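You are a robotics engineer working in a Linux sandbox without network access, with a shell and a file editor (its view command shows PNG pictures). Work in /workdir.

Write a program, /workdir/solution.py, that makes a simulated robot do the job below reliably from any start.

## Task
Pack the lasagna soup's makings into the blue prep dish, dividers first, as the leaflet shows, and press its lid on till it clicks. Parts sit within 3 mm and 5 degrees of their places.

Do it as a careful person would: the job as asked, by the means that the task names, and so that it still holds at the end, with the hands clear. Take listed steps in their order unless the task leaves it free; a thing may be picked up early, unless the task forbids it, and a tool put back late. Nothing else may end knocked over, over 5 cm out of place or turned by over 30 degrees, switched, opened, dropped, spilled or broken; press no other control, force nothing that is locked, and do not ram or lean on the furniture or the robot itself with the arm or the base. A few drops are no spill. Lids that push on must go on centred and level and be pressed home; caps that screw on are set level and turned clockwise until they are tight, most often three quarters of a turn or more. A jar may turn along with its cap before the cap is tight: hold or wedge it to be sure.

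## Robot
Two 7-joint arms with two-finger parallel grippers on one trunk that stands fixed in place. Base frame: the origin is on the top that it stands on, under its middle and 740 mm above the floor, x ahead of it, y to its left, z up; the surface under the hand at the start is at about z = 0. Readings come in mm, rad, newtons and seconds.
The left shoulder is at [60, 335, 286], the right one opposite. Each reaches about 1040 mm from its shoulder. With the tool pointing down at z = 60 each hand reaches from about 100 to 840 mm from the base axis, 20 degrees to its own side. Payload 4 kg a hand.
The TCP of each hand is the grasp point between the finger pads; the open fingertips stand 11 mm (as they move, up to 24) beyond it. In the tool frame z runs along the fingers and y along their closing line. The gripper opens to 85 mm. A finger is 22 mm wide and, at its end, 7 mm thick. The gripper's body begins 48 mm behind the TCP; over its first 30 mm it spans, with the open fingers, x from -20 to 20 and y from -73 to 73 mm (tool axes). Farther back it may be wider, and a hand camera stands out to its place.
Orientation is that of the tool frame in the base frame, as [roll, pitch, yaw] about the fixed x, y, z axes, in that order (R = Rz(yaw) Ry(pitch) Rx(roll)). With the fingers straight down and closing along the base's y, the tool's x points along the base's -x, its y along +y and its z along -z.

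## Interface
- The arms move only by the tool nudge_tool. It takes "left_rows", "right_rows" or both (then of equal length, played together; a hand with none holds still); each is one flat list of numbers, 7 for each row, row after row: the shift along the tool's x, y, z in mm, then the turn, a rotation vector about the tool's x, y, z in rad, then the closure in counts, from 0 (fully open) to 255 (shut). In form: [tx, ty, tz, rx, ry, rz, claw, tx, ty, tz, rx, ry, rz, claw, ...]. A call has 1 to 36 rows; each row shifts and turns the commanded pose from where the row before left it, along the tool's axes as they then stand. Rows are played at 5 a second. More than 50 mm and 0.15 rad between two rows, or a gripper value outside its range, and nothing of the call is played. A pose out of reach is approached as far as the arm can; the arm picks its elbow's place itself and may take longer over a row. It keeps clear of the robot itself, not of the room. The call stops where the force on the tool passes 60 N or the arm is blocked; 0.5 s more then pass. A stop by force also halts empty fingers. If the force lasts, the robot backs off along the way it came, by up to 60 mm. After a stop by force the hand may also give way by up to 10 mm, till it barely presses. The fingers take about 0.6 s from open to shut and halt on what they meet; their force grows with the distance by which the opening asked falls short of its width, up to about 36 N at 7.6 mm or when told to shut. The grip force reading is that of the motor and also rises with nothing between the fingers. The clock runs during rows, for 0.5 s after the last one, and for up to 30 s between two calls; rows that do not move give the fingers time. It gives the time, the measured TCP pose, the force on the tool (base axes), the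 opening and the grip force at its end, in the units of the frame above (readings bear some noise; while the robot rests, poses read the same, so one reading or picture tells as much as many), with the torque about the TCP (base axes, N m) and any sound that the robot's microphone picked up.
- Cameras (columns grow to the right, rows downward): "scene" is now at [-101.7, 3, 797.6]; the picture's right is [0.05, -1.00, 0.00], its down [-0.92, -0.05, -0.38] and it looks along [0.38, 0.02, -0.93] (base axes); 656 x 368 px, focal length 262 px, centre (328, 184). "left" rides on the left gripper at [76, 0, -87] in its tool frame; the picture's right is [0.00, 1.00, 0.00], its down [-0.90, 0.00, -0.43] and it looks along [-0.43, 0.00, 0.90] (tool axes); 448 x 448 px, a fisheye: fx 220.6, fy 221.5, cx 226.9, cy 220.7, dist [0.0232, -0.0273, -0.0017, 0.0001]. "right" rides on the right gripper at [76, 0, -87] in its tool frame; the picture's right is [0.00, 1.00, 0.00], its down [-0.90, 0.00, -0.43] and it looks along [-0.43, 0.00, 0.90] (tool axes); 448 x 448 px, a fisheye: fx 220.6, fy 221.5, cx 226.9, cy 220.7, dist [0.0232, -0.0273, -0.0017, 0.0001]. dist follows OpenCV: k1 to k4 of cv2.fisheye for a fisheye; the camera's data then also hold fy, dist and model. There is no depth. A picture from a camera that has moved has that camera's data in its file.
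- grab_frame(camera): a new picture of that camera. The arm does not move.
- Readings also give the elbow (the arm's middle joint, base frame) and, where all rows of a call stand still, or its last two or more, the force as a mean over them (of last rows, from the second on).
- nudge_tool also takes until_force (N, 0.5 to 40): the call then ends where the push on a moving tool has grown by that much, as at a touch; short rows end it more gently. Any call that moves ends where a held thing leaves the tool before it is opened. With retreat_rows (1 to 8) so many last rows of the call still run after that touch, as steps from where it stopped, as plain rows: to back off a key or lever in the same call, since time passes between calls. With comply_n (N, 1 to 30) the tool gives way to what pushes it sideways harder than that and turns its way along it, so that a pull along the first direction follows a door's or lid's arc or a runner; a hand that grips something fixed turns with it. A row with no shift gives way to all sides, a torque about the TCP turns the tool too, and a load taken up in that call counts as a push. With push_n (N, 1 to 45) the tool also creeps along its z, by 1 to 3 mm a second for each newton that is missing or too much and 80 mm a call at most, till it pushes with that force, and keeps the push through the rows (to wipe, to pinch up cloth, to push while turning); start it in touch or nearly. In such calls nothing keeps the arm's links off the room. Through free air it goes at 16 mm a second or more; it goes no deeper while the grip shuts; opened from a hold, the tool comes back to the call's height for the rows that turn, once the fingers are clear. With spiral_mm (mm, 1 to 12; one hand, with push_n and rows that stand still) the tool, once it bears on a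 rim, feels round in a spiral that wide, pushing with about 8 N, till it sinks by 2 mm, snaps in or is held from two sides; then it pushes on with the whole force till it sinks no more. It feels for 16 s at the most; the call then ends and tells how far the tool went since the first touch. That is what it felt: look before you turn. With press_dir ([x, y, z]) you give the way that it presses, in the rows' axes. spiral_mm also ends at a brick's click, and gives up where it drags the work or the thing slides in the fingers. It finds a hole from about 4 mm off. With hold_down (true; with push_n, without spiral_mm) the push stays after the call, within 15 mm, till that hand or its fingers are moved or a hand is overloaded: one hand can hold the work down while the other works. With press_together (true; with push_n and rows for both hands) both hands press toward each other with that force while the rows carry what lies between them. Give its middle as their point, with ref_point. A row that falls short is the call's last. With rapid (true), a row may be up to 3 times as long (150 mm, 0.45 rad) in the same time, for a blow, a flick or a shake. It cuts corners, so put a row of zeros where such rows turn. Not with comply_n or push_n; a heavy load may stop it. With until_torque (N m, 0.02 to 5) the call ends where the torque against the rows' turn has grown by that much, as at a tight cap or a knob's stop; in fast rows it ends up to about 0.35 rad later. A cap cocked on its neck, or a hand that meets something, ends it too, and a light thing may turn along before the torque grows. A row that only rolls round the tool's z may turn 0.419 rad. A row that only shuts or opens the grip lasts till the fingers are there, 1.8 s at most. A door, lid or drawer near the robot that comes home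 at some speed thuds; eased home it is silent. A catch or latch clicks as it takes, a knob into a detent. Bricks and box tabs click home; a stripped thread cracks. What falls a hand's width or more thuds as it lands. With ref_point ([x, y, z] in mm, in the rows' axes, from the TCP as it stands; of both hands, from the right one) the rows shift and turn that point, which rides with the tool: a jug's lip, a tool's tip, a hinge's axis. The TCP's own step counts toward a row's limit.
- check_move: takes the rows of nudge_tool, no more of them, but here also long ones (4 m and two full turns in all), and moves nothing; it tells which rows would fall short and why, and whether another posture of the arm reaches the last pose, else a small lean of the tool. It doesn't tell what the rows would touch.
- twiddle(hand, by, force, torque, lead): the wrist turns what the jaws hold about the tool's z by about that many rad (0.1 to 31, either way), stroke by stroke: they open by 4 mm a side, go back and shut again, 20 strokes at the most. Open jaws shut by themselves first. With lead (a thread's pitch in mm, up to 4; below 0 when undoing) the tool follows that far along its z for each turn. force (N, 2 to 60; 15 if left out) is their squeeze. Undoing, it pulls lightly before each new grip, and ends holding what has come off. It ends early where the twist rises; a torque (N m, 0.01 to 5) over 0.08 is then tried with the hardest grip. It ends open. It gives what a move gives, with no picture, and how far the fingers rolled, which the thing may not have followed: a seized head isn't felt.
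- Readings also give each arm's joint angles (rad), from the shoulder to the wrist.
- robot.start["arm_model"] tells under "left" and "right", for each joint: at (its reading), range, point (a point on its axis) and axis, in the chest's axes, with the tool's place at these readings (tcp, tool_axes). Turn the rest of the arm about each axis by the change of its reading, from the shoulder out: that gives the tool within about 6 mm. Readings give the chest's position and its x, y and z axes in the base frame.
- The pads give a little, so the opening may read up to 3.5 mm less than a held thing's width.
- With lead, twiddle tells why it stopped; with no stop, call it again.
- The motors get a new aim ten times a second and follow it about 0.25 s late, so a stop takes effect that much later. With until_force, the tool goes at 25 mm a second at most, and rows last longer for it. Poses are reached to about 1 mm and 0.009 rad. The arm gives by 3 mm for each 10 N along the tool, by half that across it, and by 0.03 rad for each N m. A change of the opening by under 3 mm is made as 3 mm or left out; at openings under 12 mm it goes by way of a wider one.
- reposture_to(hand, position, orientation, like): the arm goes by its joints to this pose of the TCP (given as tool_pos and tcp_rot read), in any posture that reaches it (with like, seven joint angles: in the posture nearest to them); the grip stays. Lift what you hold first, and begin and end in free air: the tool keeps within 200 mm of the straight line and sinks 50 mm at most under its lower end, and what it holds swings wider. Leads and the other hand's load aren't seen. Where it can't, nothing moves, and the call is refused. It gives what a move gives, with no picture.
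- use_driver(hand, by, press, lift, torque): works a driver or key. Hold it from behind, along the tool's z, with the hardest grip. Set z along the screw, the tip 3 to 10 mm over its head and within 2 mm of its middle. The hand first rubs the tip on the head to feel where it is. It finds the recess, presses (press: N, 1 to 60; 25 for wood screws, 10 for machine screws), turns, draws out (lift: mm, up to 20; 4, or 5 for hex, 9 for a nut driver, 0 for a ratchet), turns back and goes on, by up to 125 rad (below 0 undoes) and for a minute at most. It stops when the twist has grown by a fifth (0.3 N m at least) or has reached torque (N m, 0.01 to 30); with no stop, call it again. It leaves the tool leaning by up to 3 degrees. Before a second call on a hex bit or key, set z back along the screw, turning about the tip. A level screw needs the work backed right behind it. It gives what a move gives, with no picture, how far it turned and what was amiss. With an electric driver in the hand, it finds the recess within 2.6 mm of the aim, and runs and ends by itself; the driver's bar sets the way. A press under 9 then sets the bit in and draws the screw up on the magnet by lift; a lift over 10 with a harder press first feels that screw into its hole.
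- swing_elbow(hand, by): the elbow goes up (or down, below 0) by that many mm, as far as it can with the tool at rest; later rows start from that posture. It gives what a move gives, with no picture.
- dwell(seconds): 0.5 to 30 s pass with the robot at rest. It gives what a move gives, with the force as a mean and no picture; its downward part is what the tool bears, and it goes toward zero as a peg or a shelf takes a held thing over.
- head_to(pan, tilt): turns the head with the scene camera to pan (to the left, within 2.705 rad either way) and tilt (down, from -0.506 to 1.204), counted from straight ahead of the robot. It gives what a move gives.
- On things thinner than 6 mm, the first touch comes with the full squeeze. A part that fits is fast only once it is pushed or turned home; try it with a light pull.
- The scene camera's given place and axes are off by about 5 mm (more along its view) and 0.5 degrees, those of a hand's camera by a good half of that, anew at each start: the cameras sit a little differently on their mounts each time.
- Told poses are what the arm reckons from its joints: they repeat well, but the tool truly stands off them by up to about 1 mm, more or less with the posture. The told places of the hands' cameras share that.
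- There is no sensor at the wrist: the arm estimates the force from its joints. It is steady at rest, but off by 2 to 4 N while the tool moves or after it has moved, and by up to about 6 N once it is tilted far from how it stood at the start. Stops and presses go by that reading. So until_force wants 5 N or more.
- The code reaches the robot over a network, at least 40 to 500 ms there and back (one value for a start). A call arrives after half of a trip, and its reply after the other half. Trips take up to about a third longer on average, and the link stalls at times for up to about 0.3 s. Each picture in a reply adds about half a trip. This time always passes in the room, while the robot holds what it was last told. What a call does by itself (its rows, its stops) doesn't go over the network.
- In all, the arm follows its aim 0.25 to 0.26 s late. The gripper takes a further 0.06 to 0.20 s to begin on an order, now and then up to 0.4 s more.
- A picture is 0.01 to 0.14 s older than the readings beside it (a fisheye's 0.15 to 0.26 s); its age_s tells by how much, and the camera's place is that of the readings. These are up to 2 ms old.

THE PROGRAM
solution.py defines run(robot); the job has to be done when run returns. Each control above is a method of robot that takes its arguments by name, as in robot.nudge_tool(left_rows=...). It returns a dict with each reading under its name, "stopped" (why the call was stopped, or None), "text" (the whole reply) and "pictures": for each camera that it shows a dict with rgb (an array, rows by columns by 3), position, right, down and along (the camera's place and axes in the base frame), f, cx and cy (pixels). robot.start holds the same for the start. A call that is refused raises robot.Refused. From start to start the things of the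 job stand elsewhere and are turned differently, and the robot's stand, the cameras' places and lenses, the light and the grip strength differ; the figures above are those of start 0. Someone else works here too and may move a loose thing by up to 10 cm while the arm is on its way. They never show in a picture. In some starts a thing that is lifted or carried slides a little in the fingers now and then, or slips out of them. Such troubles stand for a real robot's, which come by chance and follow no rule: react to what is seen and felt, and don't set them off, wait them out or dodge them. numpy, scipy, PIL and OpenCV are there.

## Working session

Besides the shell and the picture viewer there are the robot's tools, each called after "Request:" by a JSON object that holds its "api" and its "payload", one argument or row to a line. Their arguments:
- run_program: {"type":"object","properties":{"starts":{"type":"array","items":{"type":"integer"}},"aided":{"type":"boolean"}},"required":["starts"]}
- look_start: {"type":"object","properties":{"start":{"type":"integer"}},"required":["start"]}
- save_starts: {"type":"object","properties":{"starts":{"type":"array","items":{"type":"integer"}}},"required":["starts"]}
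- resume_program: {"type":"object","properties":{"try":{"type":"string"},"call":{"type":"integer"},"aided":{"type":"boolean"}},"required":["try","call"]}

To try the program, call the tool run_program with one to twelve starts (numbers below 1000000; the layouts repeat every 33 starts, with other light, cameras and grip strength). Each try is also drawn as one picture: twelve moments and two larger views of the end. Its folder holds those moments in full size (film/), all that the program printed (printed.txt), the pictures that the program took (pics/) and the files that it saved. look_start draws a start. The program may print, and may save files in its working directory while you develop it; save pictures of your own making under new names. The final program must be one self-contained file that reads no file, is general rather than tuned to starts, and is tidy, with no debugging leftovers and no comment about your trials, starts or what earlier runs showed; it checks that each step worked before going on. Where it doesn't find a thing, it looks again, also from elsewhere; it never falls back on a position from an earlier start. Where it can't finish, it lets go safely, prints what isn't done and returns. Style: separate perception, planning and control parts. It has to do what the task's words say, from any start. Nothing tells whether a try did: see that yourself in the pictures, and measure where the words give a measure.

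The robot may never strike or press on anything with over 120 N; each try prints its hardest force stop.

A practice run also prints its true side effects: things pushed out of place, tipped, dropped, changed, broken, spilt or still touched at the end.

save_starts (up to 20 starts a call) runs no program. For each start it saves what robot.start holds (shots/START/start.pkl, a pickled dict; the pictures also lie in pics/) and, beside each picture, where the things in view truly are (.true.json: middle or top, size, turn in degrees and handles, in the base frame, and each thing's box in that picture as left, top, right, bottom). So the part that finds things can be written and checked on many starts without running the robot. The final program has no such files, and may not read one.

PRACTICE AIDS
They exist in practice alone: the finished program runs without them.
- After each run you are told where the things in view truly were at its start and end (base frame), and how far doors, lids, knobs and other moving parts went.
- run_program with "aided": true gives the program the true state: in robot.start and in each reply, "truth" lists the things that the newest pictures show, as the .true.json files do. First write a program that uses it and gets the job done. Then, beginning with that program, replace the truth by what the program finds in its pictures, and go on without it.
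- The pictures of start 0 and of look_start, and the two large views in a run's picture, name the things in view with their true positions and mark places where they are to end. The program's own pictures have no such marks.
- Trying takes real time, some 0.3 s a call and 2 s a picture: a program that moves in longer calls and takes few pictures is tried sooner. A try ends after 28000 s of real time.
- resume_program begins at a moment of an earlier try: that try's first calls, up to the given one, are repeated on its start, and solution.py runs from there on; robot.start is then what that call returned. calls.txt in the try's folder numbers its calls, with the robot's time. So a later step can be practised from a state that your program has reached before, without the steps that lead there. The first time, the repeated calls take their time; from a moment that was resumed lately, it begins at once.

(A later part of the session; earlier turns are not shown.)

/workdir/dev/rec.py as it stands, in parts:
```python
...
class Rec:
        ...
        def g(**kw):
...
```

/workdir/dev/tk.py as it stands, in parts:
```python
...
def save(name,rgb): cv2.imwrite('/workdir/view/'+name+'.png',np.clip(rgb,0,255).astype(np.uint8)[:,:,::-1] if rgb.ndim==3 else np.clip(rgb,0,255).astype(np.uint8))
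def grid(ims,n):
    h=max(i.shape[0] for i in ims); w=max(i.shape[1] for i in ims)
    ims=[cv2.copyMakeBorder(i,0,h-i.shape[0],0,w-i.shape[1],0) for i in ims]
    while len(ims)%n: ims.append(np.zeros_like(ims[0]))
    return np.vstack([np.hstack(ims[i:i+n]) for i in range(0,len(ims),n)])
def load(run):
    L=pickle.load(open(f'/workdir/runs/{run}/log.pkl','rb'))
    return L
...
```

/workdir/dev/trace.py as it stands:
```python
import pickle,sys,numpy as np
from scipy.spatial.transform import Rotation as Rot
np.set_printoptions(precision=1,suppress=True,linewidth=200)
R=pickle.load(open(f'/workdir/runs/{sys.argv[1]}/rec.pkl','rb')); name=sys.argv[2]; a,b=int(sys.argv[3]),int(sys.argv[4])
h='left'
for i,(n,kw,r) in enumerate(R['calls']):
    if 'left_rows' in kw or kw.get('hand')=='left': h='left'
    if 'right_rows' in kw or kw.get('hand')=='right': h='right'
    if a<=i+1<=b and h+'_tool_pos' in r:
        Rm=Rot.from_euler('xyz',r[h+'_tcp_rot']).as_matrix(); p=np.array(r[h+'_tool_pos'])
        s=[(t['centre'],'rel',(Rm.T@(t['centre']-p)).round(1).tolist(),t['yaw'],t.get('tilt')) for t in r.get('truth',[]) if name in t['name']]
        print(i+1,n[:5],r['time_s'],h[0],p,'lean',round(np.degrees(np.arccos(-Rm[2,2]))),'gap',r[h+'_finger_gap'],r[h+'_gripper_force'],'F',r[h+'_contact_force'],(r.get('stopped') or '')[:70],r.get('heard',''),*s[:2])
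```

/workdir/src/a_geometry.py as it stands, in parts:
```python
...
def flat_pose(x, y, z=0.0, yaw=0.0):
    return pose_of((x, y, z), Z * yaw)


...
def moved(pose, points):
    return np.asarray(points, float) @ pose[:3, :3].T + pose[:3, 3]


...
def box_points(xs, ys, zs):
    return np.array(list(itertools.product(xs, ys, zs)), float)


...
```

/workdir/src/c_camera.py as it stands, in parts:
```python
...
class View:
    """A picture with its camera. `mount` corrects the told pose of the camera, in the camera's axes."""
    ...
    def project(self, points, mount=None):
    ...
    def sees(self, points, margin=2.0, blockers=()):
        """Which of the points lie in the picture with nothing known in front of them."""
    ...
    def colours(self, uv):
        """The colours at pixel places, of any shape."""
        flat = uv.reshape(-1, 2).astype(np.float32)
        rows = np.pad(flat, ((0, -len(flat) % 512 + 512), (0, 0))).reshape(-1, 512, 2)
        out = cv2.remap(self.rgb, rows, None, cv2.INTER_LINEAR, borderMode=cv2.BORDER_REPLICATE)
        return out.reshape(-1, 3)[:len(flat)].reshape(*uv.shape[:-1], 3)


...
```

```bash
cd /workdir && echo 103; python3 dev/trace.py 024_start103 'long' 16 34;  python3 dev/trace.py 024_start103 'short' 92 101; echo 105; python3 dev/trace.py 024_start105 'long' 14 32; python3 dev/trace.py 024_start105 'long' 72 100; python3 dev/trace.py 024_start105 'short' 93 106;
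```

```text
103
16 nudge 32.4 l [ 246.  -202.4  134.8] lean 0 gap 29.6 0.1 F [-1.5, 0.1, 0.9]   ([246.0, -202.0, 30.0], 'rel', [0.8, -0.2, 104.8], -105.0, 0)
18 dwell 34.2 l [ 246.  -202.4  134.8] lean 0 gap 29.6 0.0 F [-1.5, 0.2, 0.9]   ([246.0, -202.0, 30.0], 'rel', [0.8, -0.2, 104.8], -105.0, 0)
20 nudge 36.0 l [ 246.  -202.4  134.8] lean 0 gap 29.6 0.0 F [-1.5, 0.2, 0.9]   ([246.0, -202.0, 30.0], 'rel', [0.8, -0.2, 104.8], -105.0, 0)
21 nudge 40.2 l [ 245.8 -201.7   56.7] lean 0 gap 29.6 0.1 F [-1.3, 0.3, 0.4]   ([246.0, -202.0, 30.0], 'rel', [-0.2, 0.3, 26.7], -105.0, 0)
23 nudge 42.5 l [ 245.8 -201.9   56.9] lean 0 gap 4.0 35.9 F [-1.3, 0.3, 0.4]   ([246.0, -202.0, 30.0], 'rel', [0.1, 0.2, 26.9], -105.0, 0)
24 nudge 44.8 l [ 246.2 -202.   135.7] lean 0 gap 4.0 35.8 F [-0.6, 0.0, -2.3]   ([246.0, -202.0, 109.0], 'rel', [0.1, -0.2, 26.7], -105.0, 0)
25 repos 51.5 l [305.9 160.4 135.2] lean 0 gap 4.0 35.9 F [-1.1, -1.4, -1.6]   ([307.0, 160.0, 108.0], 'rel', [1.1, 0.4, 27.2], 178.0, 0) ([348.0, 450.0, 6.0], 'rel', [31.9, -290.7, 129.7], -110.0, 0)
26 dwell 52.9 l [306.  160.5 135. ] lean 0 gap 4.0 36.0 F [-1.4, -1.3, -1.7]   ([307.0, 160.0, 108.0], 'rel', [1.0, 0.5, 27.0], 178.0, 0) ([348.0, 450.0, 6.0], 'rel', [31.8, -290.6, 129.5], -110.0, 0)
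28 nudge 54.7 l [306.  160.5 135.1] lean 0 gap 4.0 35.6 F [-1.4, -1.2, -1.7]   ([307.0, 160.0, 108.0], 'rel', [1.0, 0.5, 27.1], 178.0, 0) ([348.0, 450.0, 6.0], 'rel', [31.8, -290.6, 129.6], -110.0, 0)
29 nudge 56.5 l [305.9 159.8 115.3] lean 0 gap 4.0 35.8 F [-1.0, -2.1, 1.0]   ([306.0, 160.0, 88.0], 'rel', [0.1, -0.1, 27.3], 178.0, 0) ([348.0, 450.0, 6.0], 'rel', [31.9, -291.1, 110.3], -110.0, 0)
30 dwell 57.9 l [306.1 159.7 115.5] lean 0 gap 4.0 35.5 F [-1.0, -2.1, 1.0]   ([307.0, 160.0, 89.0], 'rel', [0.9, -0.3, 26.5], 178.0, 0) ([348.0, 450.0, 6.0], 'rel', [31.7, -291.4, 110.0], -110.0, 0)
32 nudge 59.7 l [306.1 159.7 115.5] lean 0 gap 4.0 36.5 F [-1.0, -2.1, 0.9]   ([307.0, 160.0, 89.0], 'rel', [0.9, -0.3, 26.5], 178.0, 0) ([348.0, 450.0, 6.0], 'rel', [31.7, -291.4, 110.0], -110.0, 0)
33 nudge 62.2 l [304.6 160.2  89.8] lean 0 gap 4.0 35.6 F [-1.6, -2.4, 1.0] stopped in row 8 (left hand): the force on the tool changed by as much  ([306.0, 160.0, 64.0], 'rel', [1.2, 0.2, 25.8], 178.0, 8) ([348.0, 450.0, 6.0], 'rel', [31.5, -291.1, 84.5], -110.0, 0)
34 nudge 63.6 l [305.  160.6  87.4] lean 1 gap 4.0 36.0 F [-2.6, -2.1, 0.5] stopped in row 3 (left hand): the force on the tool changed by as much  ([307.0, 160.0, 62.0], 'rel', [1.7, 0.5, 25.4], 178.0, 10) ([348.0, 450.0, 6.0], 'rel', [30.4, -290.9, 81.6], -110.0, 0)
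93 nudge 166.3 l [ 192.2 -217.8  135.3] lean 0 gap 30.4 0.1 F [-0.3, 0.8, 0.5]   ([201.0, -189.0, 30.0], 'rel', [-29.9, -0.4, 105.4], -106.0, 0)
94 nudge 170.6 l [ 192.5 -218.3   57.8] lean 0 gap 30.4 0.1 F [-1.2, -1.0, 0.5]   ([201.0, -189.0, 30.0], 'rel', [-30.5, -0.1, 27.9], -106.0, 0)
96 nudge 172.8 l [ 192.5 -218.4   58. ] lean 0 gap 4.0 36.1 F [-1.2, -1.2, 0.5]   ([201.0, -189.0, 30.0], 'rel', [-30.5, -0.1, 28.1], -106.0, 0)
97 nudge 175.1 l [ 192.3 -217.6  134.7] lean 0 gap 4.0 36.4 F [-1.1, 0.0, -0.9]   ([201.0, -188.0, 107.0], 'rel', [-30.8, -0.2, 27.8], -106.0, 0)
98 repos 178.5 l [274.5 131.5 135.1] lean 0 gap 4.0 35.8 F [-2.1, -1.6, 0.2]   ([276.0, 162.0, 107.0], 'rel', [-30.5, -0.3, 28.1], -92.0, 0)
99 dwell 179.9 l [274.5 131.3 134.6] lean 0 gap 4.0 36.8 F [-1.6, -1.3, 0.2]   ([276.0, 161.0, 104.0], 'rel', [-29.7, -0.5, 30.6], -92.0, 3)
101 nudge 181.7 l [274.5 131.3 134.6] lean 0 gap 4.0 35.7 F [-1.6, -1.2, 0.1]   ([276.0, 161.0, 104.0], 'rel', [-29.7, -0.5, 30.6], -92.0, 3)
105
14 repos 28.5 l [519.8 -92.1 557.4] lean 40 gap 85.2 0.0 F [0.0, -0.9, 0.9]   ([228.0, -247.0, 30.0], 'rel', [333.0, 406.1, 334.0], -120.0, 0)
15 repos 31.7 l [ 227.7 -247.   135.1] lean 0 gap 85.2 0.1 F [-0.1, -0.3, 0.1]   ([228.0, -247.0, 30.0], 'rel', [-0.6, -0.1, 105.1], -120.0, 0)
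16 nudge 33.5 l [ 228.2 -247.   135.3] lean 0 gap 30.7 0.0 F [0.0, -0.1, 0.0]   ([228.0, -247.0, 30.0], 'rel', [-0.3, 0.3, 105.3], -120.0, 0)
18 dwell 35.0 l [ 228.2 -247.   135.3] lean 0 gap 30.7 0.1 F [0.0, -0.3, 0.1]   ([228.0, -247.0, 30.0], 'rel', [-0.3, 0.3, 105.3], -120.0, 0)
20 nudge 36.4 l [ 228.2 -247.   135.3] lean 0 gap 30.7 0.1 F [0.0, -0.3, -0.1]   ([228.0, -247.0, 30.0], 'rel', [-0.3, 0.3, 105.3], -120.0, 0)
21 nudge 40.5 l [ 228.2 -246.4   57. ] lean 0 gap 30.7 0.0 F [-0.2, -0.2, 0.3]   ([228.0, -247.0, 30.0], 'rel', [0.5, -0.1, 27.0], -120.0, 0)
23 nudge 42.4 l [ 228.2 -246.5   56.1] lean 0 gap 4.0 18.5 F [-0.6, -0.8, 0.4]   ([228.0, -247.0, 30.0], 'rel', [0.4, -0.1, 26.1], -120.0, 0)
24 nudge 44.5 l [ 228.1 -247.   135.1] lean 0 gap 4.0 18.4 F [-0.6, -0.2, -1.8]   ([228.0, -247.0, 109.0], 'rel', [0.1, 0.0, 26.1], -120.0, 0)
25 repos 55.0 l [404.7  31.8 135.2] lean 0 gap 4.0 18.3 F [-0.6, 0.0, -0.5]   ([405.0, 33.0, 105.0], 'rel', [1.2, 0.5, 30.2], 103.0, 0) ([537.0, 385.0, 6.0], 'rel', [315.4, 207.0, 128.9], -113.0, 0)
26 dwell 56.2 l [404.7  31.8 135. ] lean 0 gap 4.0 18.3 F [-0.7, -0.1, -0.4]   ([405.0, 33.0, 105.0], 'rel', [1.2, 0.5, 30.0], 103.0, 0) ([537.0, 385.0, 6.0], 'rel', [315.4, 207.0, 128.7], -113.0, 0)
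28 nudge 57.6 l [404.6  30.8 134.9] lean 0 gap 4.0 18.5 F [-1.0, 0.3, -0.5]   ([405.0, 32.0, 105.0], 'rel', [1.1, 0.6, 29.9], 103.0, 0) ([537.0, 385.0, 6.0], 'rel', [316.4, 207.3, 128.6], -113.0, 0)
29 nudge 59.3 l [404.7  30.9 119.1] lean 0 gap 4.0 18.2 F [-1.2, -1.5, 0.2]   ([405.0, 31.0, 89.0], 'rel', [0.1, 0.3, 30.1], 103.0, 0) ([537.0, 385.0, 6.0], 'rel', [316.3, 207.2, 112.8], -113.0, 0)
30 dwell 60.6 l [404.8  30.8 119.3] lean 0 gap 4.0 18.9 F [-1.2, -1.6, 0.1]   ([405.0, 31.0, 89.0], 'rel', [0.2, 0.2, 30.3], 103.0, 0) ([537.0, 385.0, 6.0], 'rel', [316.4, 207.1, 113.0], -113.0, 0)
32 nudge 62.1 l [404.8  30.8 119.3] lean 0 gap 4.0 18.3 F [-1.2, -1.5, 0.1]   ([405.0, 31.0, 89.0], 'rel', [0.2, 0.2, 30.3], 103.0, 0) ([537.0, 385.0, 6.0], 'rel', [316.4, 207.1, 113.0], -113.0, 0)
73 dwell 128.1 l [ 228.1 -247.1  135.4] lean 0 gap 30.1 0.1 F [-0.4, -0.6, -0.2]   ([229.0, -248.0, 30.0], 'rel', [0.1, -1.1, 105.4], -120.0, 0)
75 nudge 129.5 l [ 229.3 -248.1  135.2] lean 0 gap 30.1 0.0 F [-1.2, -0.6, -0.4]   ([229.0, -248.0, 30.0], 'rel', [-0.1, 0.5, 105.2], -120.0, 0)
76 nudge 133.7 l [ 229.3 -247.9   57. ] lean 0 gap 30.1 0.0 F [-1.0, 0.1, -1.0]   ([229.0, -248.0, 30.0], 'rel', [0.2, 0.3, 27.0], -120.0, 0)
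78 nudge 135.5 l [ 229.2 -247.8   56.8] lean 0 gap 4.0 18.0 F [-1.3, 0.4, -0.9]   ([229.0, -248.0, 30.0], 'rel', [0.2, 0.1, 26.8], -120.0, 0)
79 nudge 137.6 l [ 229.  -247.5  135.3] lean 0 gap 4.0 18.7 F [-0.9, -1.0, 0.1]   ([229.0, -248.0, 109.0], 'rel', [0.4, -0.2, 26.3], -120.0, 0)
80 repos 148.1 l [403.5  35.5 134.6] lean 0 gap 4.0 18.1 F [-0.3, -0.6, -1.0]   ([404.0, 36.0, 103.0], 'rel', [0.4, 0.6, 31.6], 104.0, 0) ([537.0, 385.0, 6.0], 'rel', [308.2, 212.4, 128.1], -113.0, 0)
81 dwell 149.3 l [403.6  35.4 134.7] lean 0 gap 4.0 18.1 F [-0.2, -0.6, -1.0]   ([404.0, 36.0, 103.0], 'rel', [0.6, 0.5, 31.7], 104.0, 0) ([537.0, 385.0, 6.0], 'rel', [308.3, 212.4, 128.2], -113.0, 0)
83 nudge 150.8 l [403.6  34.2 134.6] lean 0 gap 4.0 18.0 F [-0.5, 0.0, -0.5]   ([404.0, 35.0, 103.0], 'rel', [0.7, 0.6, 31.6], 104.0, 0) ([537.0, 385.0, 6.0], 'rel', [309.5, 212.6, 128.1], -113.0, 0)
84 nudge 152.3 l [403.4  34.2 120.8] lean 0 gap 4.0 18.1 F [-1.8, -1.0, 0.1]   ([404.0, 35.0, 89.0], 'rel', [0.7, 0.8, 31.8], 104.0, 0) ([537.0, 385.0, 6.0], 'rel', [309.4, 212.8, 114.3], -113.0, 0)
85 dwell 153.6 l [403.4  34.3 120.9] lean 0 gap 4.0 18.5 F [-1.7, -1.1, 0.3]   ([404.0, 35.0, 89.0], 'rel', [0.6, 0.7, 31.9], 104.0, 0) ([537.0, 385.0, 6.0], 'rel', [309.3, 212.8, 114.4], -113.0, 0)
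87 nudge 155.1 l [403.4  34.3 120.9] lean 0 gap 4.0 18.2 F [-1.7, -1.1, 0.1]   ([404.0, 35.0, 89.0], 'rel', [0.6, 0.7, 31.9], 104.0, 0) ([537.0, 385.0, 6.0], 'rel', [309.3, 212.8, 114.4], -113.0, 0)
88 nudge 158.7 l [403.7  34.   62.2] lean 0 gap 4.0 18.7 F [-0.9, -1.1, 5.1]   ([404.0, 35.0, 30.0], 'rel', [1.0, 0.5, 32.2], 104.0, 0) ([537.0, 385.0, 6.0], 'rel', [309.5, 212.6, 55.7], -113.0, 0)
89 nudge 160.4 l [403.6  34.1  62.1] lean 0 gap 16.1 0.0 F [0.0, -1.8, -0.4]   ([404.0, 35.0, 30.0], 'rel', [0.8, 0.6, 32.1], 104.0, 0) ([537.0, 385.0, 6.0], 'rel', [309.4, 212.7, 55.6], -113.0, 0)
90 nudge 162.5 l [403.5  34.7 132.5] lean 0 gap 16.1 0.2 F [-1.7, -0.8, -0.5]   ([404.0, 35.0, 30.0], 'rel', [0.4, 0.4, 102.5], 104.0, 0) ([537.0, 385.0, 6.0], 'rel', [308.9, 212.5, 126.2], -113.0, 0)
91 nudge 164.2 l [403.5  34.6 132.3] lean 0 gap 84.9 0.0 F [-1.8, -0.9, -0.4]   ([404.0, 35.0, 30.0], 'rel', [0.5, 0.4, 102.3], 104.0, 0) ([537.0, 385.0, 6.0], 'rel', [309.0, 212.5, 126.0], -113.0, 0)
93 nudge 166.1 l [403.9  34.9 134.5] lean 0 gap 84.9 0.1 F [-0.9, -0.2, -0.6]   ([404.0, 35.0, 30.0], 'rel', [0.3, -0.0, 104.5], 104.0, 0) ([537.0, 385.0, 6.0], 'rel', [308.9, 212.1, 128.2], -113.0, 0)
94 repos 168.5 l [ 200.3 -197.2  134.6] lean 0 gap 84.9 0.0 F [-0.9, -0.4, 0.7]   ([404.0, 35.0, 30.0], 'rel', [302.3, 59.5, 106.8], 104.0, 0)
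95 nudge 170.0 l [ 200.7 -197.   134.8] lean 0 gap 30.4 0.1 F [-0.8, -0.3, 0.8]   ([404.0, 35.0, 30.0], 'rel', [302.3, 59.9, 105.7], 104.0, 0)
97 dwell 171.4 l [ 200.6 -197.   134.8] lean 0 gap 30.4 0.0 F [-0.7, -0.3, 0.7]   ([404.0, 35.0, 30.0], 'rel', [302.3, 60.0, 105.7], 104.0, 0)
99 nudge 172.9 l [ 204.1 -198.   134.7] lean 0 gap 30.4 0.0 F [-1.8, -0.6, 0.4]   ([404.0, 35.0, 30.0], 'rel', [301.2, 56.5, 106.2], 104.0, 0)
100 nudge 177.1 l [ 204.4 -198.2   57.9] lean 0 gap 30.4 0.1 F [-0.8, -0.1, 0.5]   ([404.0, 35.0, 30.0], 'rel', [301.6, 56.2, 29.4], 104.0, 0)
93 nudge 166.1 l [403.9  34.9 134.5] lean 0 gap 84.9 0.1 F [-0.9, -0.2, -0.6]   ([189.0, -224.0, 30.0], 'rel', [-200.4, -270.3, 104.5], -120.0, 0)
94 repos 168.5 l [ 200.3 -197.2  134.6] lean 0 gap 84.9 0.0 F [-0.9, -0.4, 0.7]   ([189.0, -224.0, 30.0], 'rel', [-29.6, 3.5, 104.4], -120.0, 0)
95 nudge 170.0 l [ 200.7 -197.   134.8] lean 0 gap 30.4 0.1 F [-0.8, -0.3, 0.8]   ([189.0, -224.0, 30.0], 'rel', [-29.5, 3.3, 104.7], -120.0, 0)
97 dwell 171.4 l [ 200.6 -197.   134.8] lean 0 gap 30.4 0.0 F [-0.7, -0.3, 0.7]   ([189.0, -224.0, 30.0], 'rel', [-29.5, 3.4, 104.7], -120.0, 0)
99 nudge 172.9 l [ 204.1 -198.   134.7] lean 0 gap 30.4 0.0 F [-1.8, -0.6, 0.4]   ([189.0, -224.0, 30.0], 'rel', [-30.6, -0.1, 104.5], -120.0, 0)
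100 nudge 177.1 l [ 204.4 -198.2   57.9] lean 0 gap 30.4 0.1 F [-0.8, -0.1, 0.5]   ([189.0, -224.0, 30.0], 'rel', [-30.2, -0.4, 27.7], -120.0, 0)
102 nudge 178.9 l [ 204.4 -198.3   58.1] lean 0 gap 4.0 18.3 F [-1.2, 0.0, 0.7]   ([189.0, -225.0, 30.0], 'rel', [-31.0, 0.0, 27.9], -120.0, 0)
103 nudge 181.0 l [ 204.  -197.6  135.2] lean 0 gap 4.0 18.5 F [-0.7, -0.4, -1.0]   ([189.0, -224.0, 107.0], 'rel', [-30.4, 0.2, 28.1], -120.0, 0)
104 repos 186.2 l [426.3  70.8 135.1] lean 0 gap 4.0 18.4 F [-1.4, 0.0, -0.5]   ([397.0, 64.0, 107.0], 'rel', [-30.0, -0.6, 28.2], -166.0, 1)
105 dwell 187.4 l [426.3  70.7 135. ] lean 0 gap 4.0 18.4 F [-1.3, 0.3, -0.4]   ([397.0, 64.0, 107.0], 'rel', [-29.9, -0.7, 28.1], -166.0, 1)
```

```bash
cd /workdir && cat >> dev/tk.py <<'E'
_C={}
def rec(run):
    if run not in _C:
        R=pickle.load(open(f'/workdir/runs/{run}/rec.pkl','rb')); _C[run]=R
    return _C[run]
def getpic(e):
    p=dict(e['pic']); p['rgb']=cv2.imdecode(p.pop('png'),1); return p
E
python3 - <<'E'
import sys; sys.path.insert(0,'dev')
from tk import *
runs=['018_start0','018_start8']+[f'024_start{s}' for s in range(100,106)]
save('a',grid([getpic(rec(r)['pics'][0])['rgb'] for r in runs],2))
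print(rec(runs[0])['pics'][0]['truth'][0])
E
```

```text
{'name': 'prep dish', 'centre': [432.0, -75.0, 29.0], 'size': [220.0, 160.0, 58.0], 'yaw': -76.0, 'tilt': 0, 'foot_top_z': [0.0, 58.0]}
```

View /workdir/view/a.png

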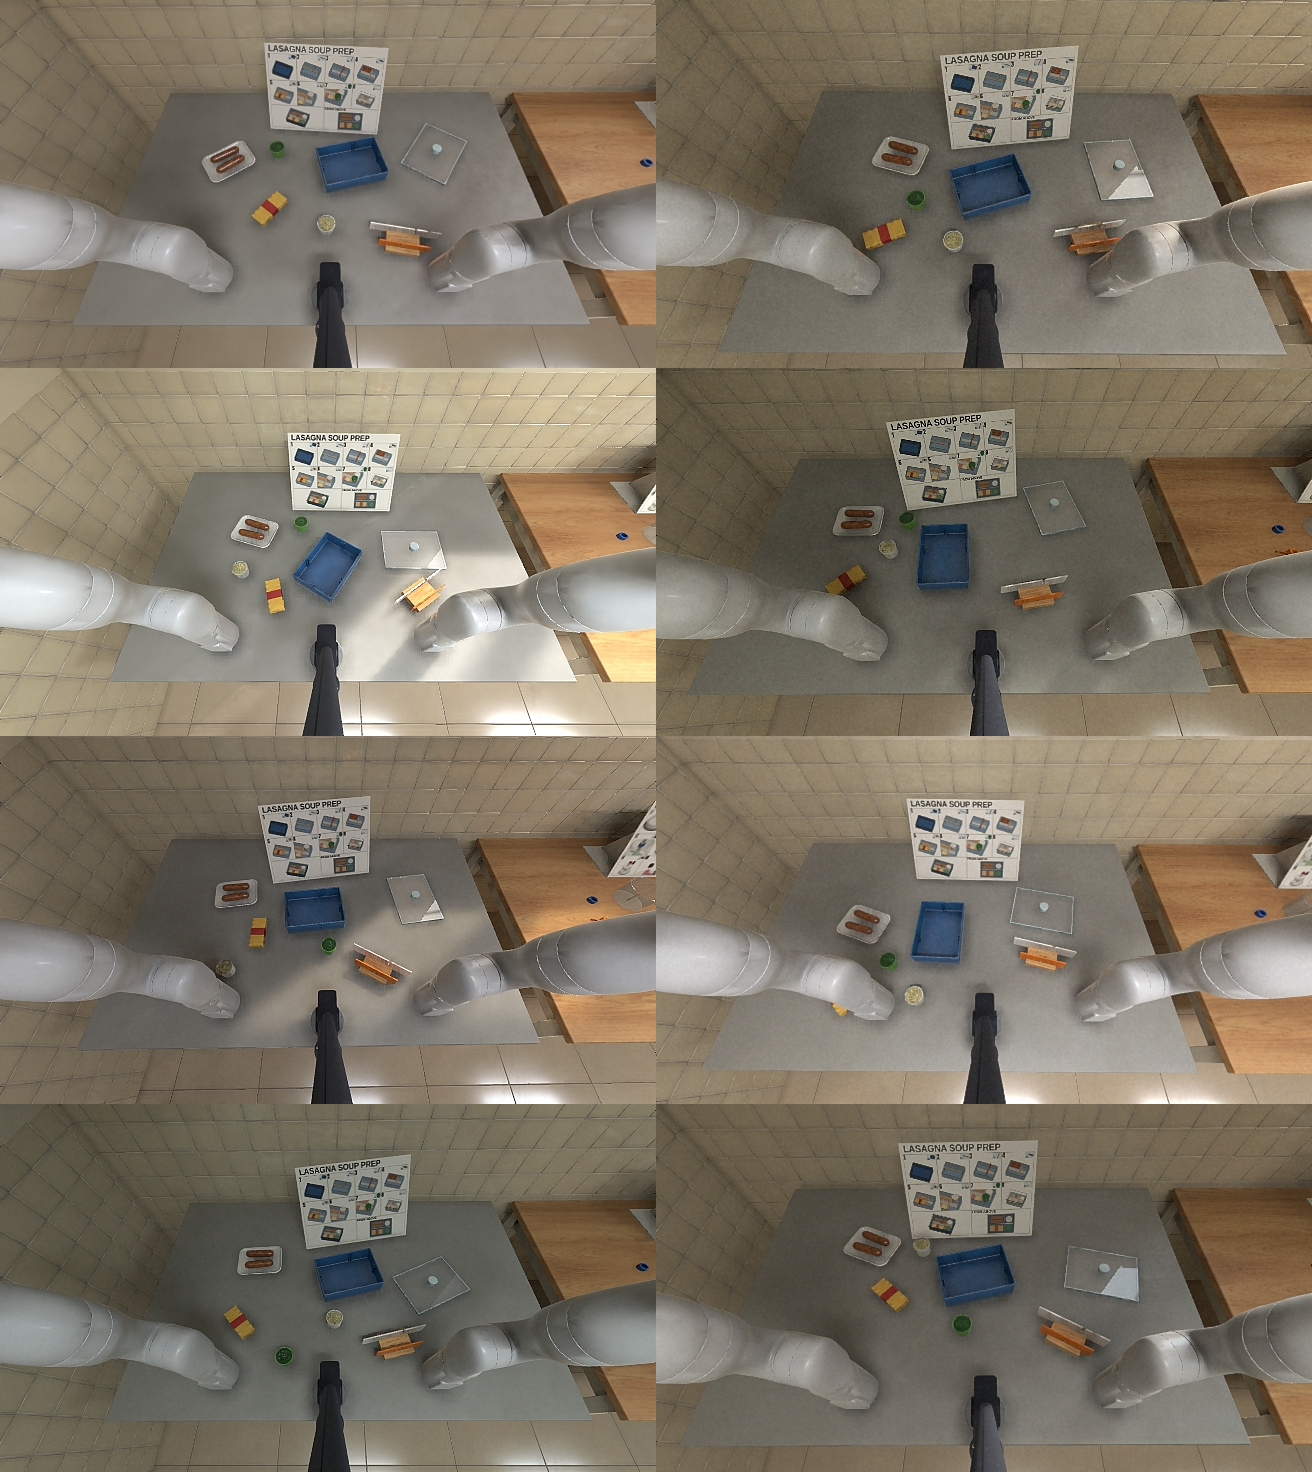

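```bash
cd /workdir && python3 - <<'E'
import sys; sys.path.insert(0,'dev')
from tk import *
R=rec('018_start8'); ims=[]
for i,e in enumerate(R['pics']):
    ev=[(v['kind'],v['name'][:9]) for v in R['events'] if v['pic']==i]
    if e['camera']=='scene': continue
    im=getpic(e)['rgb'].copy(); cv2.putText(im,f"{i} {ev[0][0]} {ev[0][1]}",(5,20),0,.6,(255,255,0),1); ims.append(im)
print(len(ims))
save('a',grid(ims[:12],4)); save('b',grid(ims[12:14]+ims[15:16]+ims[21:27]+ims[27:30],4)); save('c',grid(ims[30:],4))
E
```

```text
43
```

View /workdir/view/a.png

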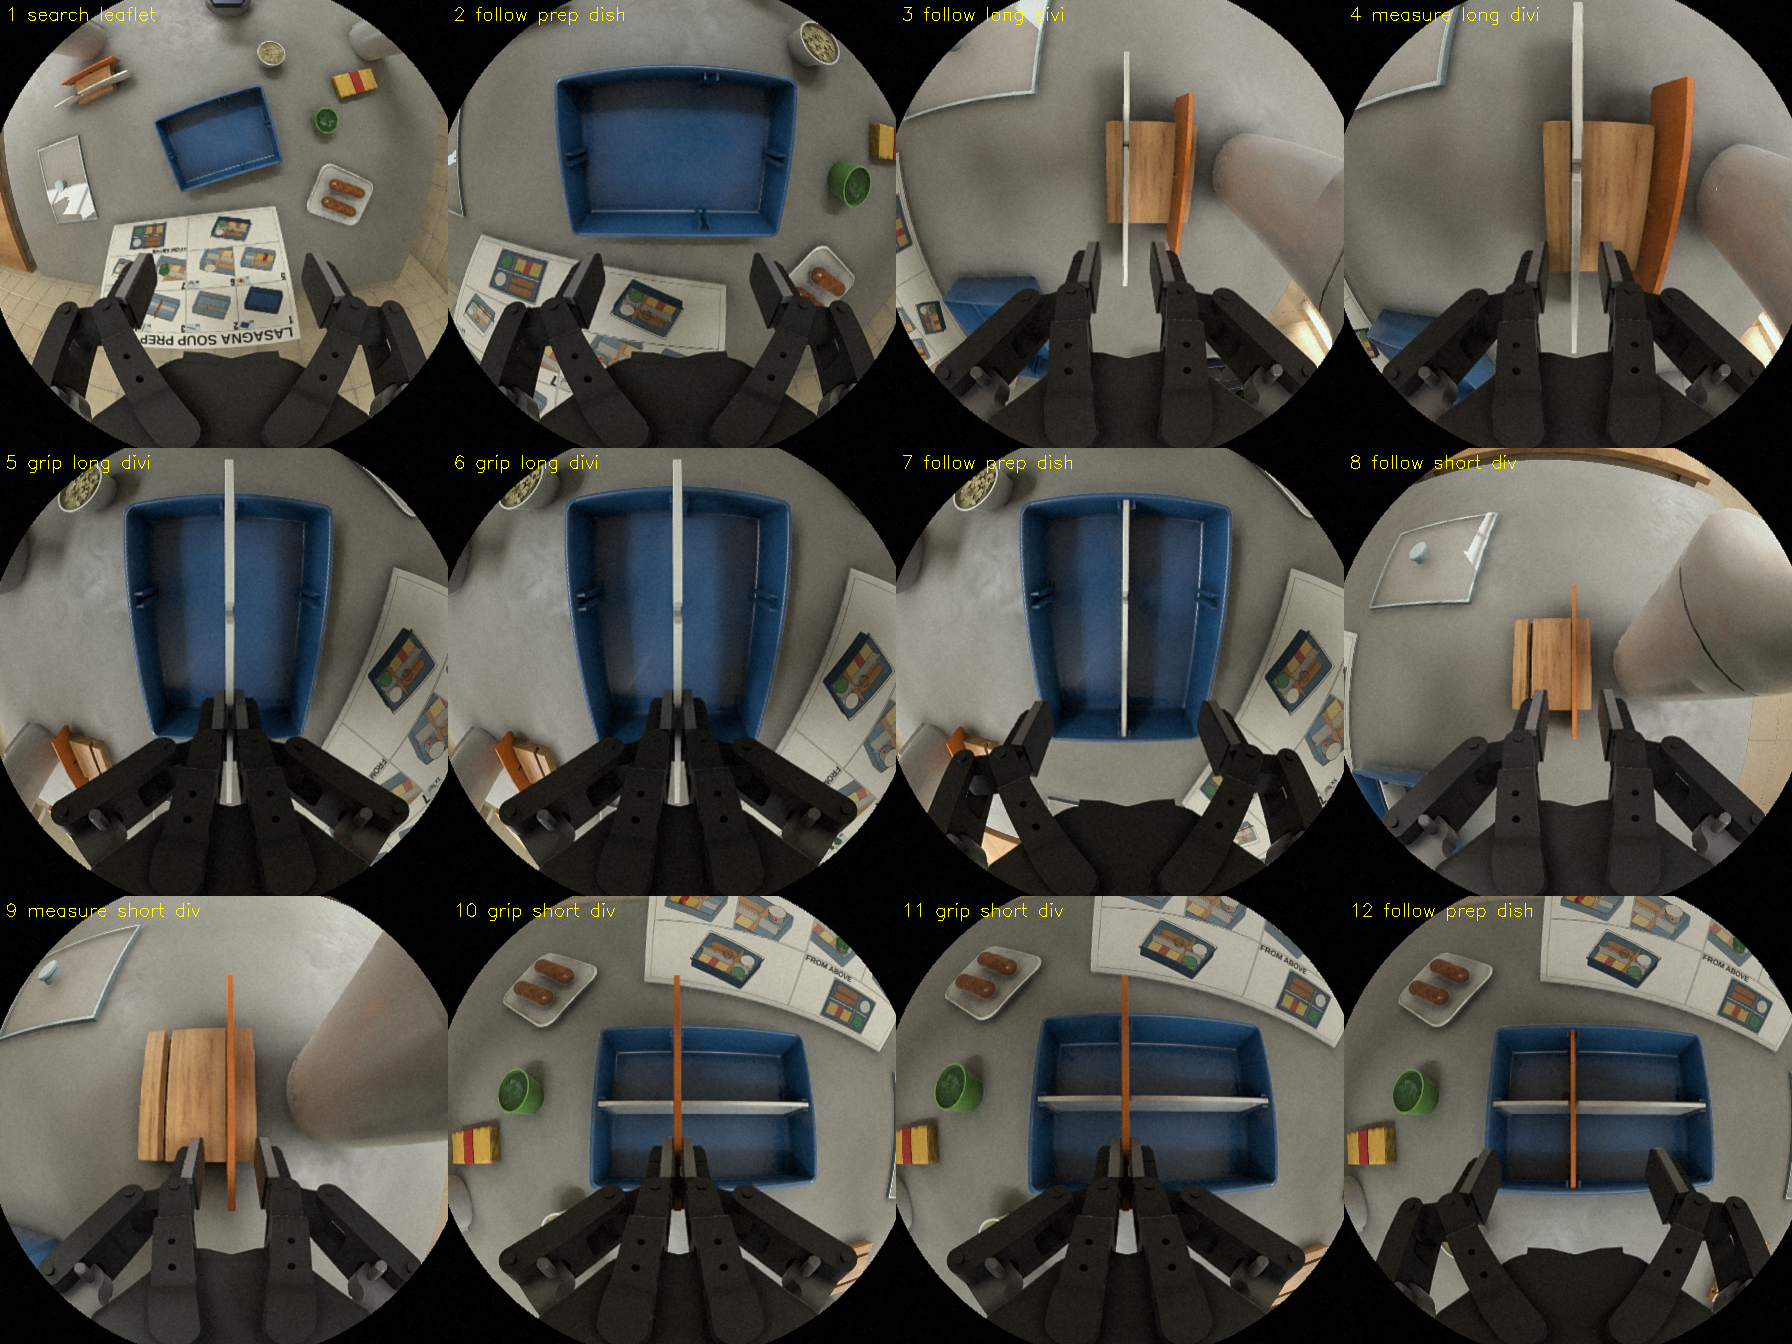

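View /workdir/view/c.png

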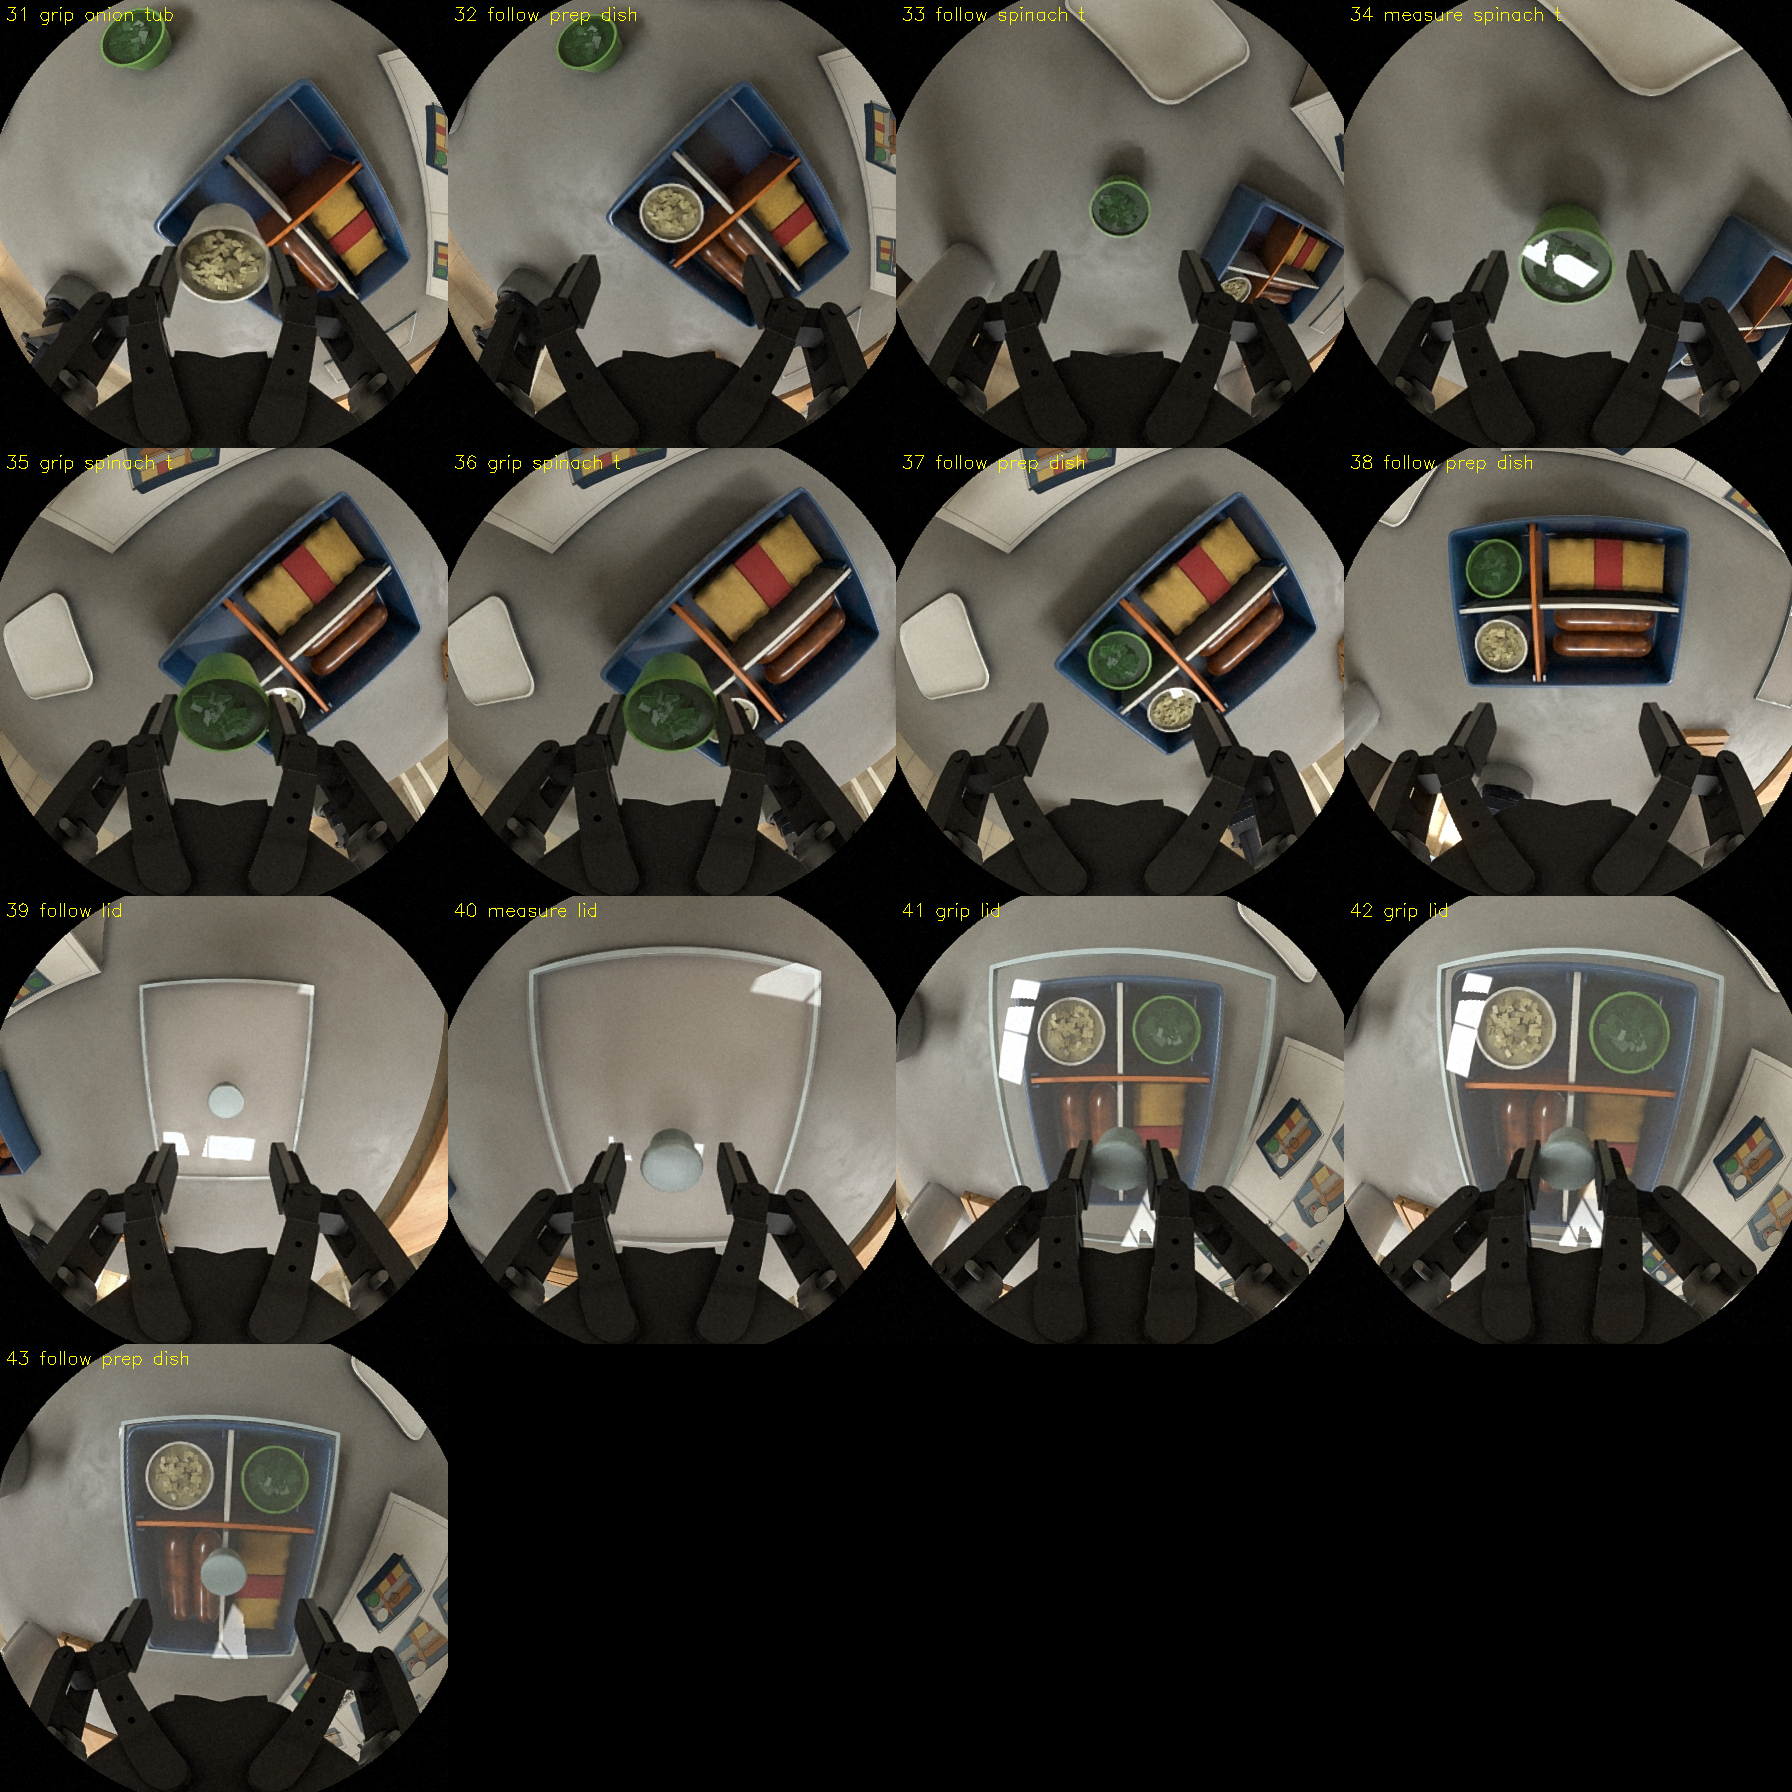

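```bash
cd /workdir && cat > dev/data.py <<'E'
import sys,pickle,json,glob; sys.path.insert(0,'/workdir/dev')
import tk
from tk import save,grid,up,rec,getpic
def loadsrc(g,*names):
    for f in names: exec(compile(open(f'/workdir/src/{f}.py').read(),f,'exec'),g)
NAMES={'prep dish':'prep dish','leaflet':'leaflet','long divider':'long divider','short divider':'short divider','first sausage':'browned sausage','second sausage':'browned sausage','noodle bundle':'lasagna noodle bundle','onion tub':'onion tub','spinach tub':'spinach tub','lid':'dish lid','divider holder':'divider holder'}
def shot(s):
    d=pickle.load(open(f'/workdir/shots/{s}/start.pkl','rb')); T={}
    for f in glob.glob(f'/workdir/shots/{s}/pics/*.true.json'):
        T[[c for c in ('scene','left','right') if c in f.split('/')[-1]][0]]=json.load(open(f))['things']
    return d,T
E
cat > dev/col.py <<'E'
from data import *
loadsrc(globals(),'a_geometry','b_things','c_camera')
np.set_printoptions(precision=2,suppress=True,linewidth=170)
S={'dish':('prep dish',box_points(np.linspace(-60,60,5),np.linspace(-30,30,4),[-10])),'short':('short divider',box_points([-60,-50,50,60,30,-30],[0],[14,18])),'long':('long divider',box_points([-80,-60,60,80,-30],[0],[16,20])),
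 'wood':('divider holder',box_points([-30,0,30],[-8,0,8],[10])),'saus':('browned sausage',box_points([-35,-20,0,20,35],[-4,4],[6])),'yellow':('lasagna noodle bundle',box_points([-45,-30,30,45],[-12,0,12],[12])),'red':('lasagna noodle bundle',box_points([-4,4],[-12,0,12],[13])),
 'onion':('onion tub',box_points([-12,-4,4,12],[-12,-4,4,12],[14])),'green':('spinach tub',box_points([-12,-4,4,12],[-12,-4,4,12],[14])),'knob':('dish lid',box_points([-6,0,6],[-6,0,6],[15])),'lidplate':('dish lid',box_points([-70,70],[-50,50],[-6])),'plate':('oblong plate',box_points([-62,62],[-30,0,30],[0]))}
out={k:{'scene':[],'hand':[]} for k in S}; W=[]
def feat(c): l=np.log(c+6); return np.stack([l[...,0]-l[...,1],l[...,1]-l[...,2],l.mean(-1)],-1)
for s in range(33):
    d,T=shot(s)
    for cam,p in d['pictures'].items():
        v=View(cam,p); g=box_points(np.arange(60,650,20),np.arange(-550,550,20),[0]); g=g[v.sees(g)]
        f=feat(v.colours(v.project(g))); f=f[f[:,2]>np.log(50)]; w=np.median(f,0); W.append(w)
        for k,(n,pts) in S.items():
            for t in T[cam]:
                if t['name']==n:
                    P=moved(flat_pose(*t['centre'],np.radians(t['yaw'])),pts); uv=v.project(P)
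                    if v.sees(P).all() and (cam=='scene' or uv[:,1].max()<240): out[k]['scene' if cam=='scene' else 'hand'].append(np.median(feat(v.colours(uv)),0)-w)
print('white',np.percentile(W,[0,10,50,90,100],axis=0).T)
for k in S:
    for c in out[k]:
        a=np.array(out[k][c])
        if len(a): print(k,c,len(a),*np.percentile(a,[3,20,50,80,97],axis=0).T)
E
cd dev && python3 col.py
```

```text
white [[-0.02  0.    0.04  0.08  0.13]
 [ 0.02  0.05  0.09  0.12  0.14]
 [ 4.32  4.52  4.69  4.89  4.98]]
dish scene 33 [-0.46 -0.39 -0.34 -0.32 -0.3 ] [-0.41 -0.38 -0.36 -0.36 -0.34] [-0.45 -0.36 -0.32 -0.28 -0.22]
dish hand 56 [-0.43 -0.4  -0.37 -0.33 -0.2 ] [-0.4  -0.39 -0.38 -0.36 -0.28] [-0.44 -0.41 -0.32 -0.24 -0.01]
short scene 33 [0.3  0.39 0.54 0.59 0.62] [0.32 0.39 0.67 0.88 0.99] [-0.68 -0.55 -0.36 -0.19  0.04]
short hand 17 [0.19 0.37 0.5  0.56 0.6 ] [0.17 0.36 0.58 0.66 0.78] [-0.78 -0.66 -0.44 -0.02  0.17]
long scene 33 [-0.02  0.01  0.03  0.06  0.09] [-0.03 -0.    0.01  0.03  0.04] [-0.28  0.03  0.2   0.31  0.49]
long hand 21 [-0.02 -0.01  0.    0.02  0.04] [-0.03 -0.02 -0.    0.05  0.08] [-0.19 -0.1   0.25  0.47  0.64]
wood scene 33 [0.24 0.26 0.34 0.39 0.54] [0.28 0.31 0.35 0.42 0.77] [-0.46 -0.2   0.01  0.09  0.15]
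wood hand 22 [0.15 0.2  0.22 0.27 0.3 ] [0.14 0.2  0.26 0.3  0.33] [-0.17 -0.08  0.11  0.18  0.3 ]
saus scene 66 [0.11 0.31 0.38 0.42 0.45] [0.05 0.2  0.29 0.38 0.43] [-0.8  -0.64 -0.53 -0.36 -0.2 ]
saus hand 83 [0.34 0.4  0.43 0.45 0.47] [0.25 0.34 0.38 0.41 0.43] [-0.67 -0.58 -0.52 -0.47 -0.33]
yellow scene 33 [-0.02  0.19  0.2   0.22  0.24] [-0.04  0.56  0.64  0.67  0.69] [-0.21 -0.01  0.08  0.18  0.45]
yellow hand 21 [0.17 0.18 0.19 0.2  0.22] [0.5  0.56 0.61 0.67 0.68] [-0.17  0.03  0.11  0.19  0.27]
red scene 33 [-0.02  0.47  0.9   0.95  1.01] [-0.05  0.04  0.1   0.25  0.4 ] [-0.92 -0.56 -0.44 -0.27  0.49]
red hand 27 [0.84 0.9  0.92 0.96 1.01] [0.02 0.03 0.04 0.08 0.13] [-0.87 -0.54 -0.45 -0.36 -0.3 ]
onion scene 33 [0.03 0.04 0.05 0.05 0.06] [0.18 0.24 0.25 0.26 0.27] [-0.18  0.02  0.08  0.15  0.2 ]
onion hand 32 [0.03 0.04 0.05 0.05 0.06] [0.19 0.23 0.25 0.26 0.28] [-0.17 -0.03  0.04  0.1   0.16]
green scene 33 [-0.48 -0.43 -0.38 -0.34 -0.32] [0.38 0.42 0.45 0.48 0.53] [-0.99 -0.83 -0.74 -0.68 -0.59]
green hand 37 [-0.41 -0.37 -0.35 -0.32 -0.3 ] [0.27 0.31 0.39 0.45 0.47] [-0.88 -0.8  -0.72 -0.63 -0.56]
knob scene 33 [-0.11 -0.1  -0.09 -0.09 -0.05] [-0.07 -0.06 -0.05 -0.05 -0.03] [0.21 0.34 0.39 0.47 0.52]
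knob hand 51 [-0.11 -0.11 -0.1  -0.09 -0.08] [-0.07 -0.06 -0.06 -0.05 -0.04] [0.32 0.36 0.39 0.43 0.49]
lidplate scene 33 [-0.01 -0.    0.    0.01  0.02] [-0.02 -0.01 -0.    0.    0.01] [-0.04  0.02  0.08  0.16  0.22]
lidplate hand 36 [-0.01 -0.   -0.    0.01  0.02] [-0.02 -0.01 -0.01 -0.    0.01] [-0.01  0.05  0.08  0.17  0.23]
plate scene 32 [-0.    0.    0.01  0.02  0.03] [-0.01 -0.    0.    0.01  0.02] [-0.05  0.1   0.17  0.24  0.33]
plate hand 40 [-0.01 -0.    0.    0.01  0.05] [-0.02 -0.01 -0.01  0.01  0.04] [0.   0.13 0.22 0.28 0.32]
```

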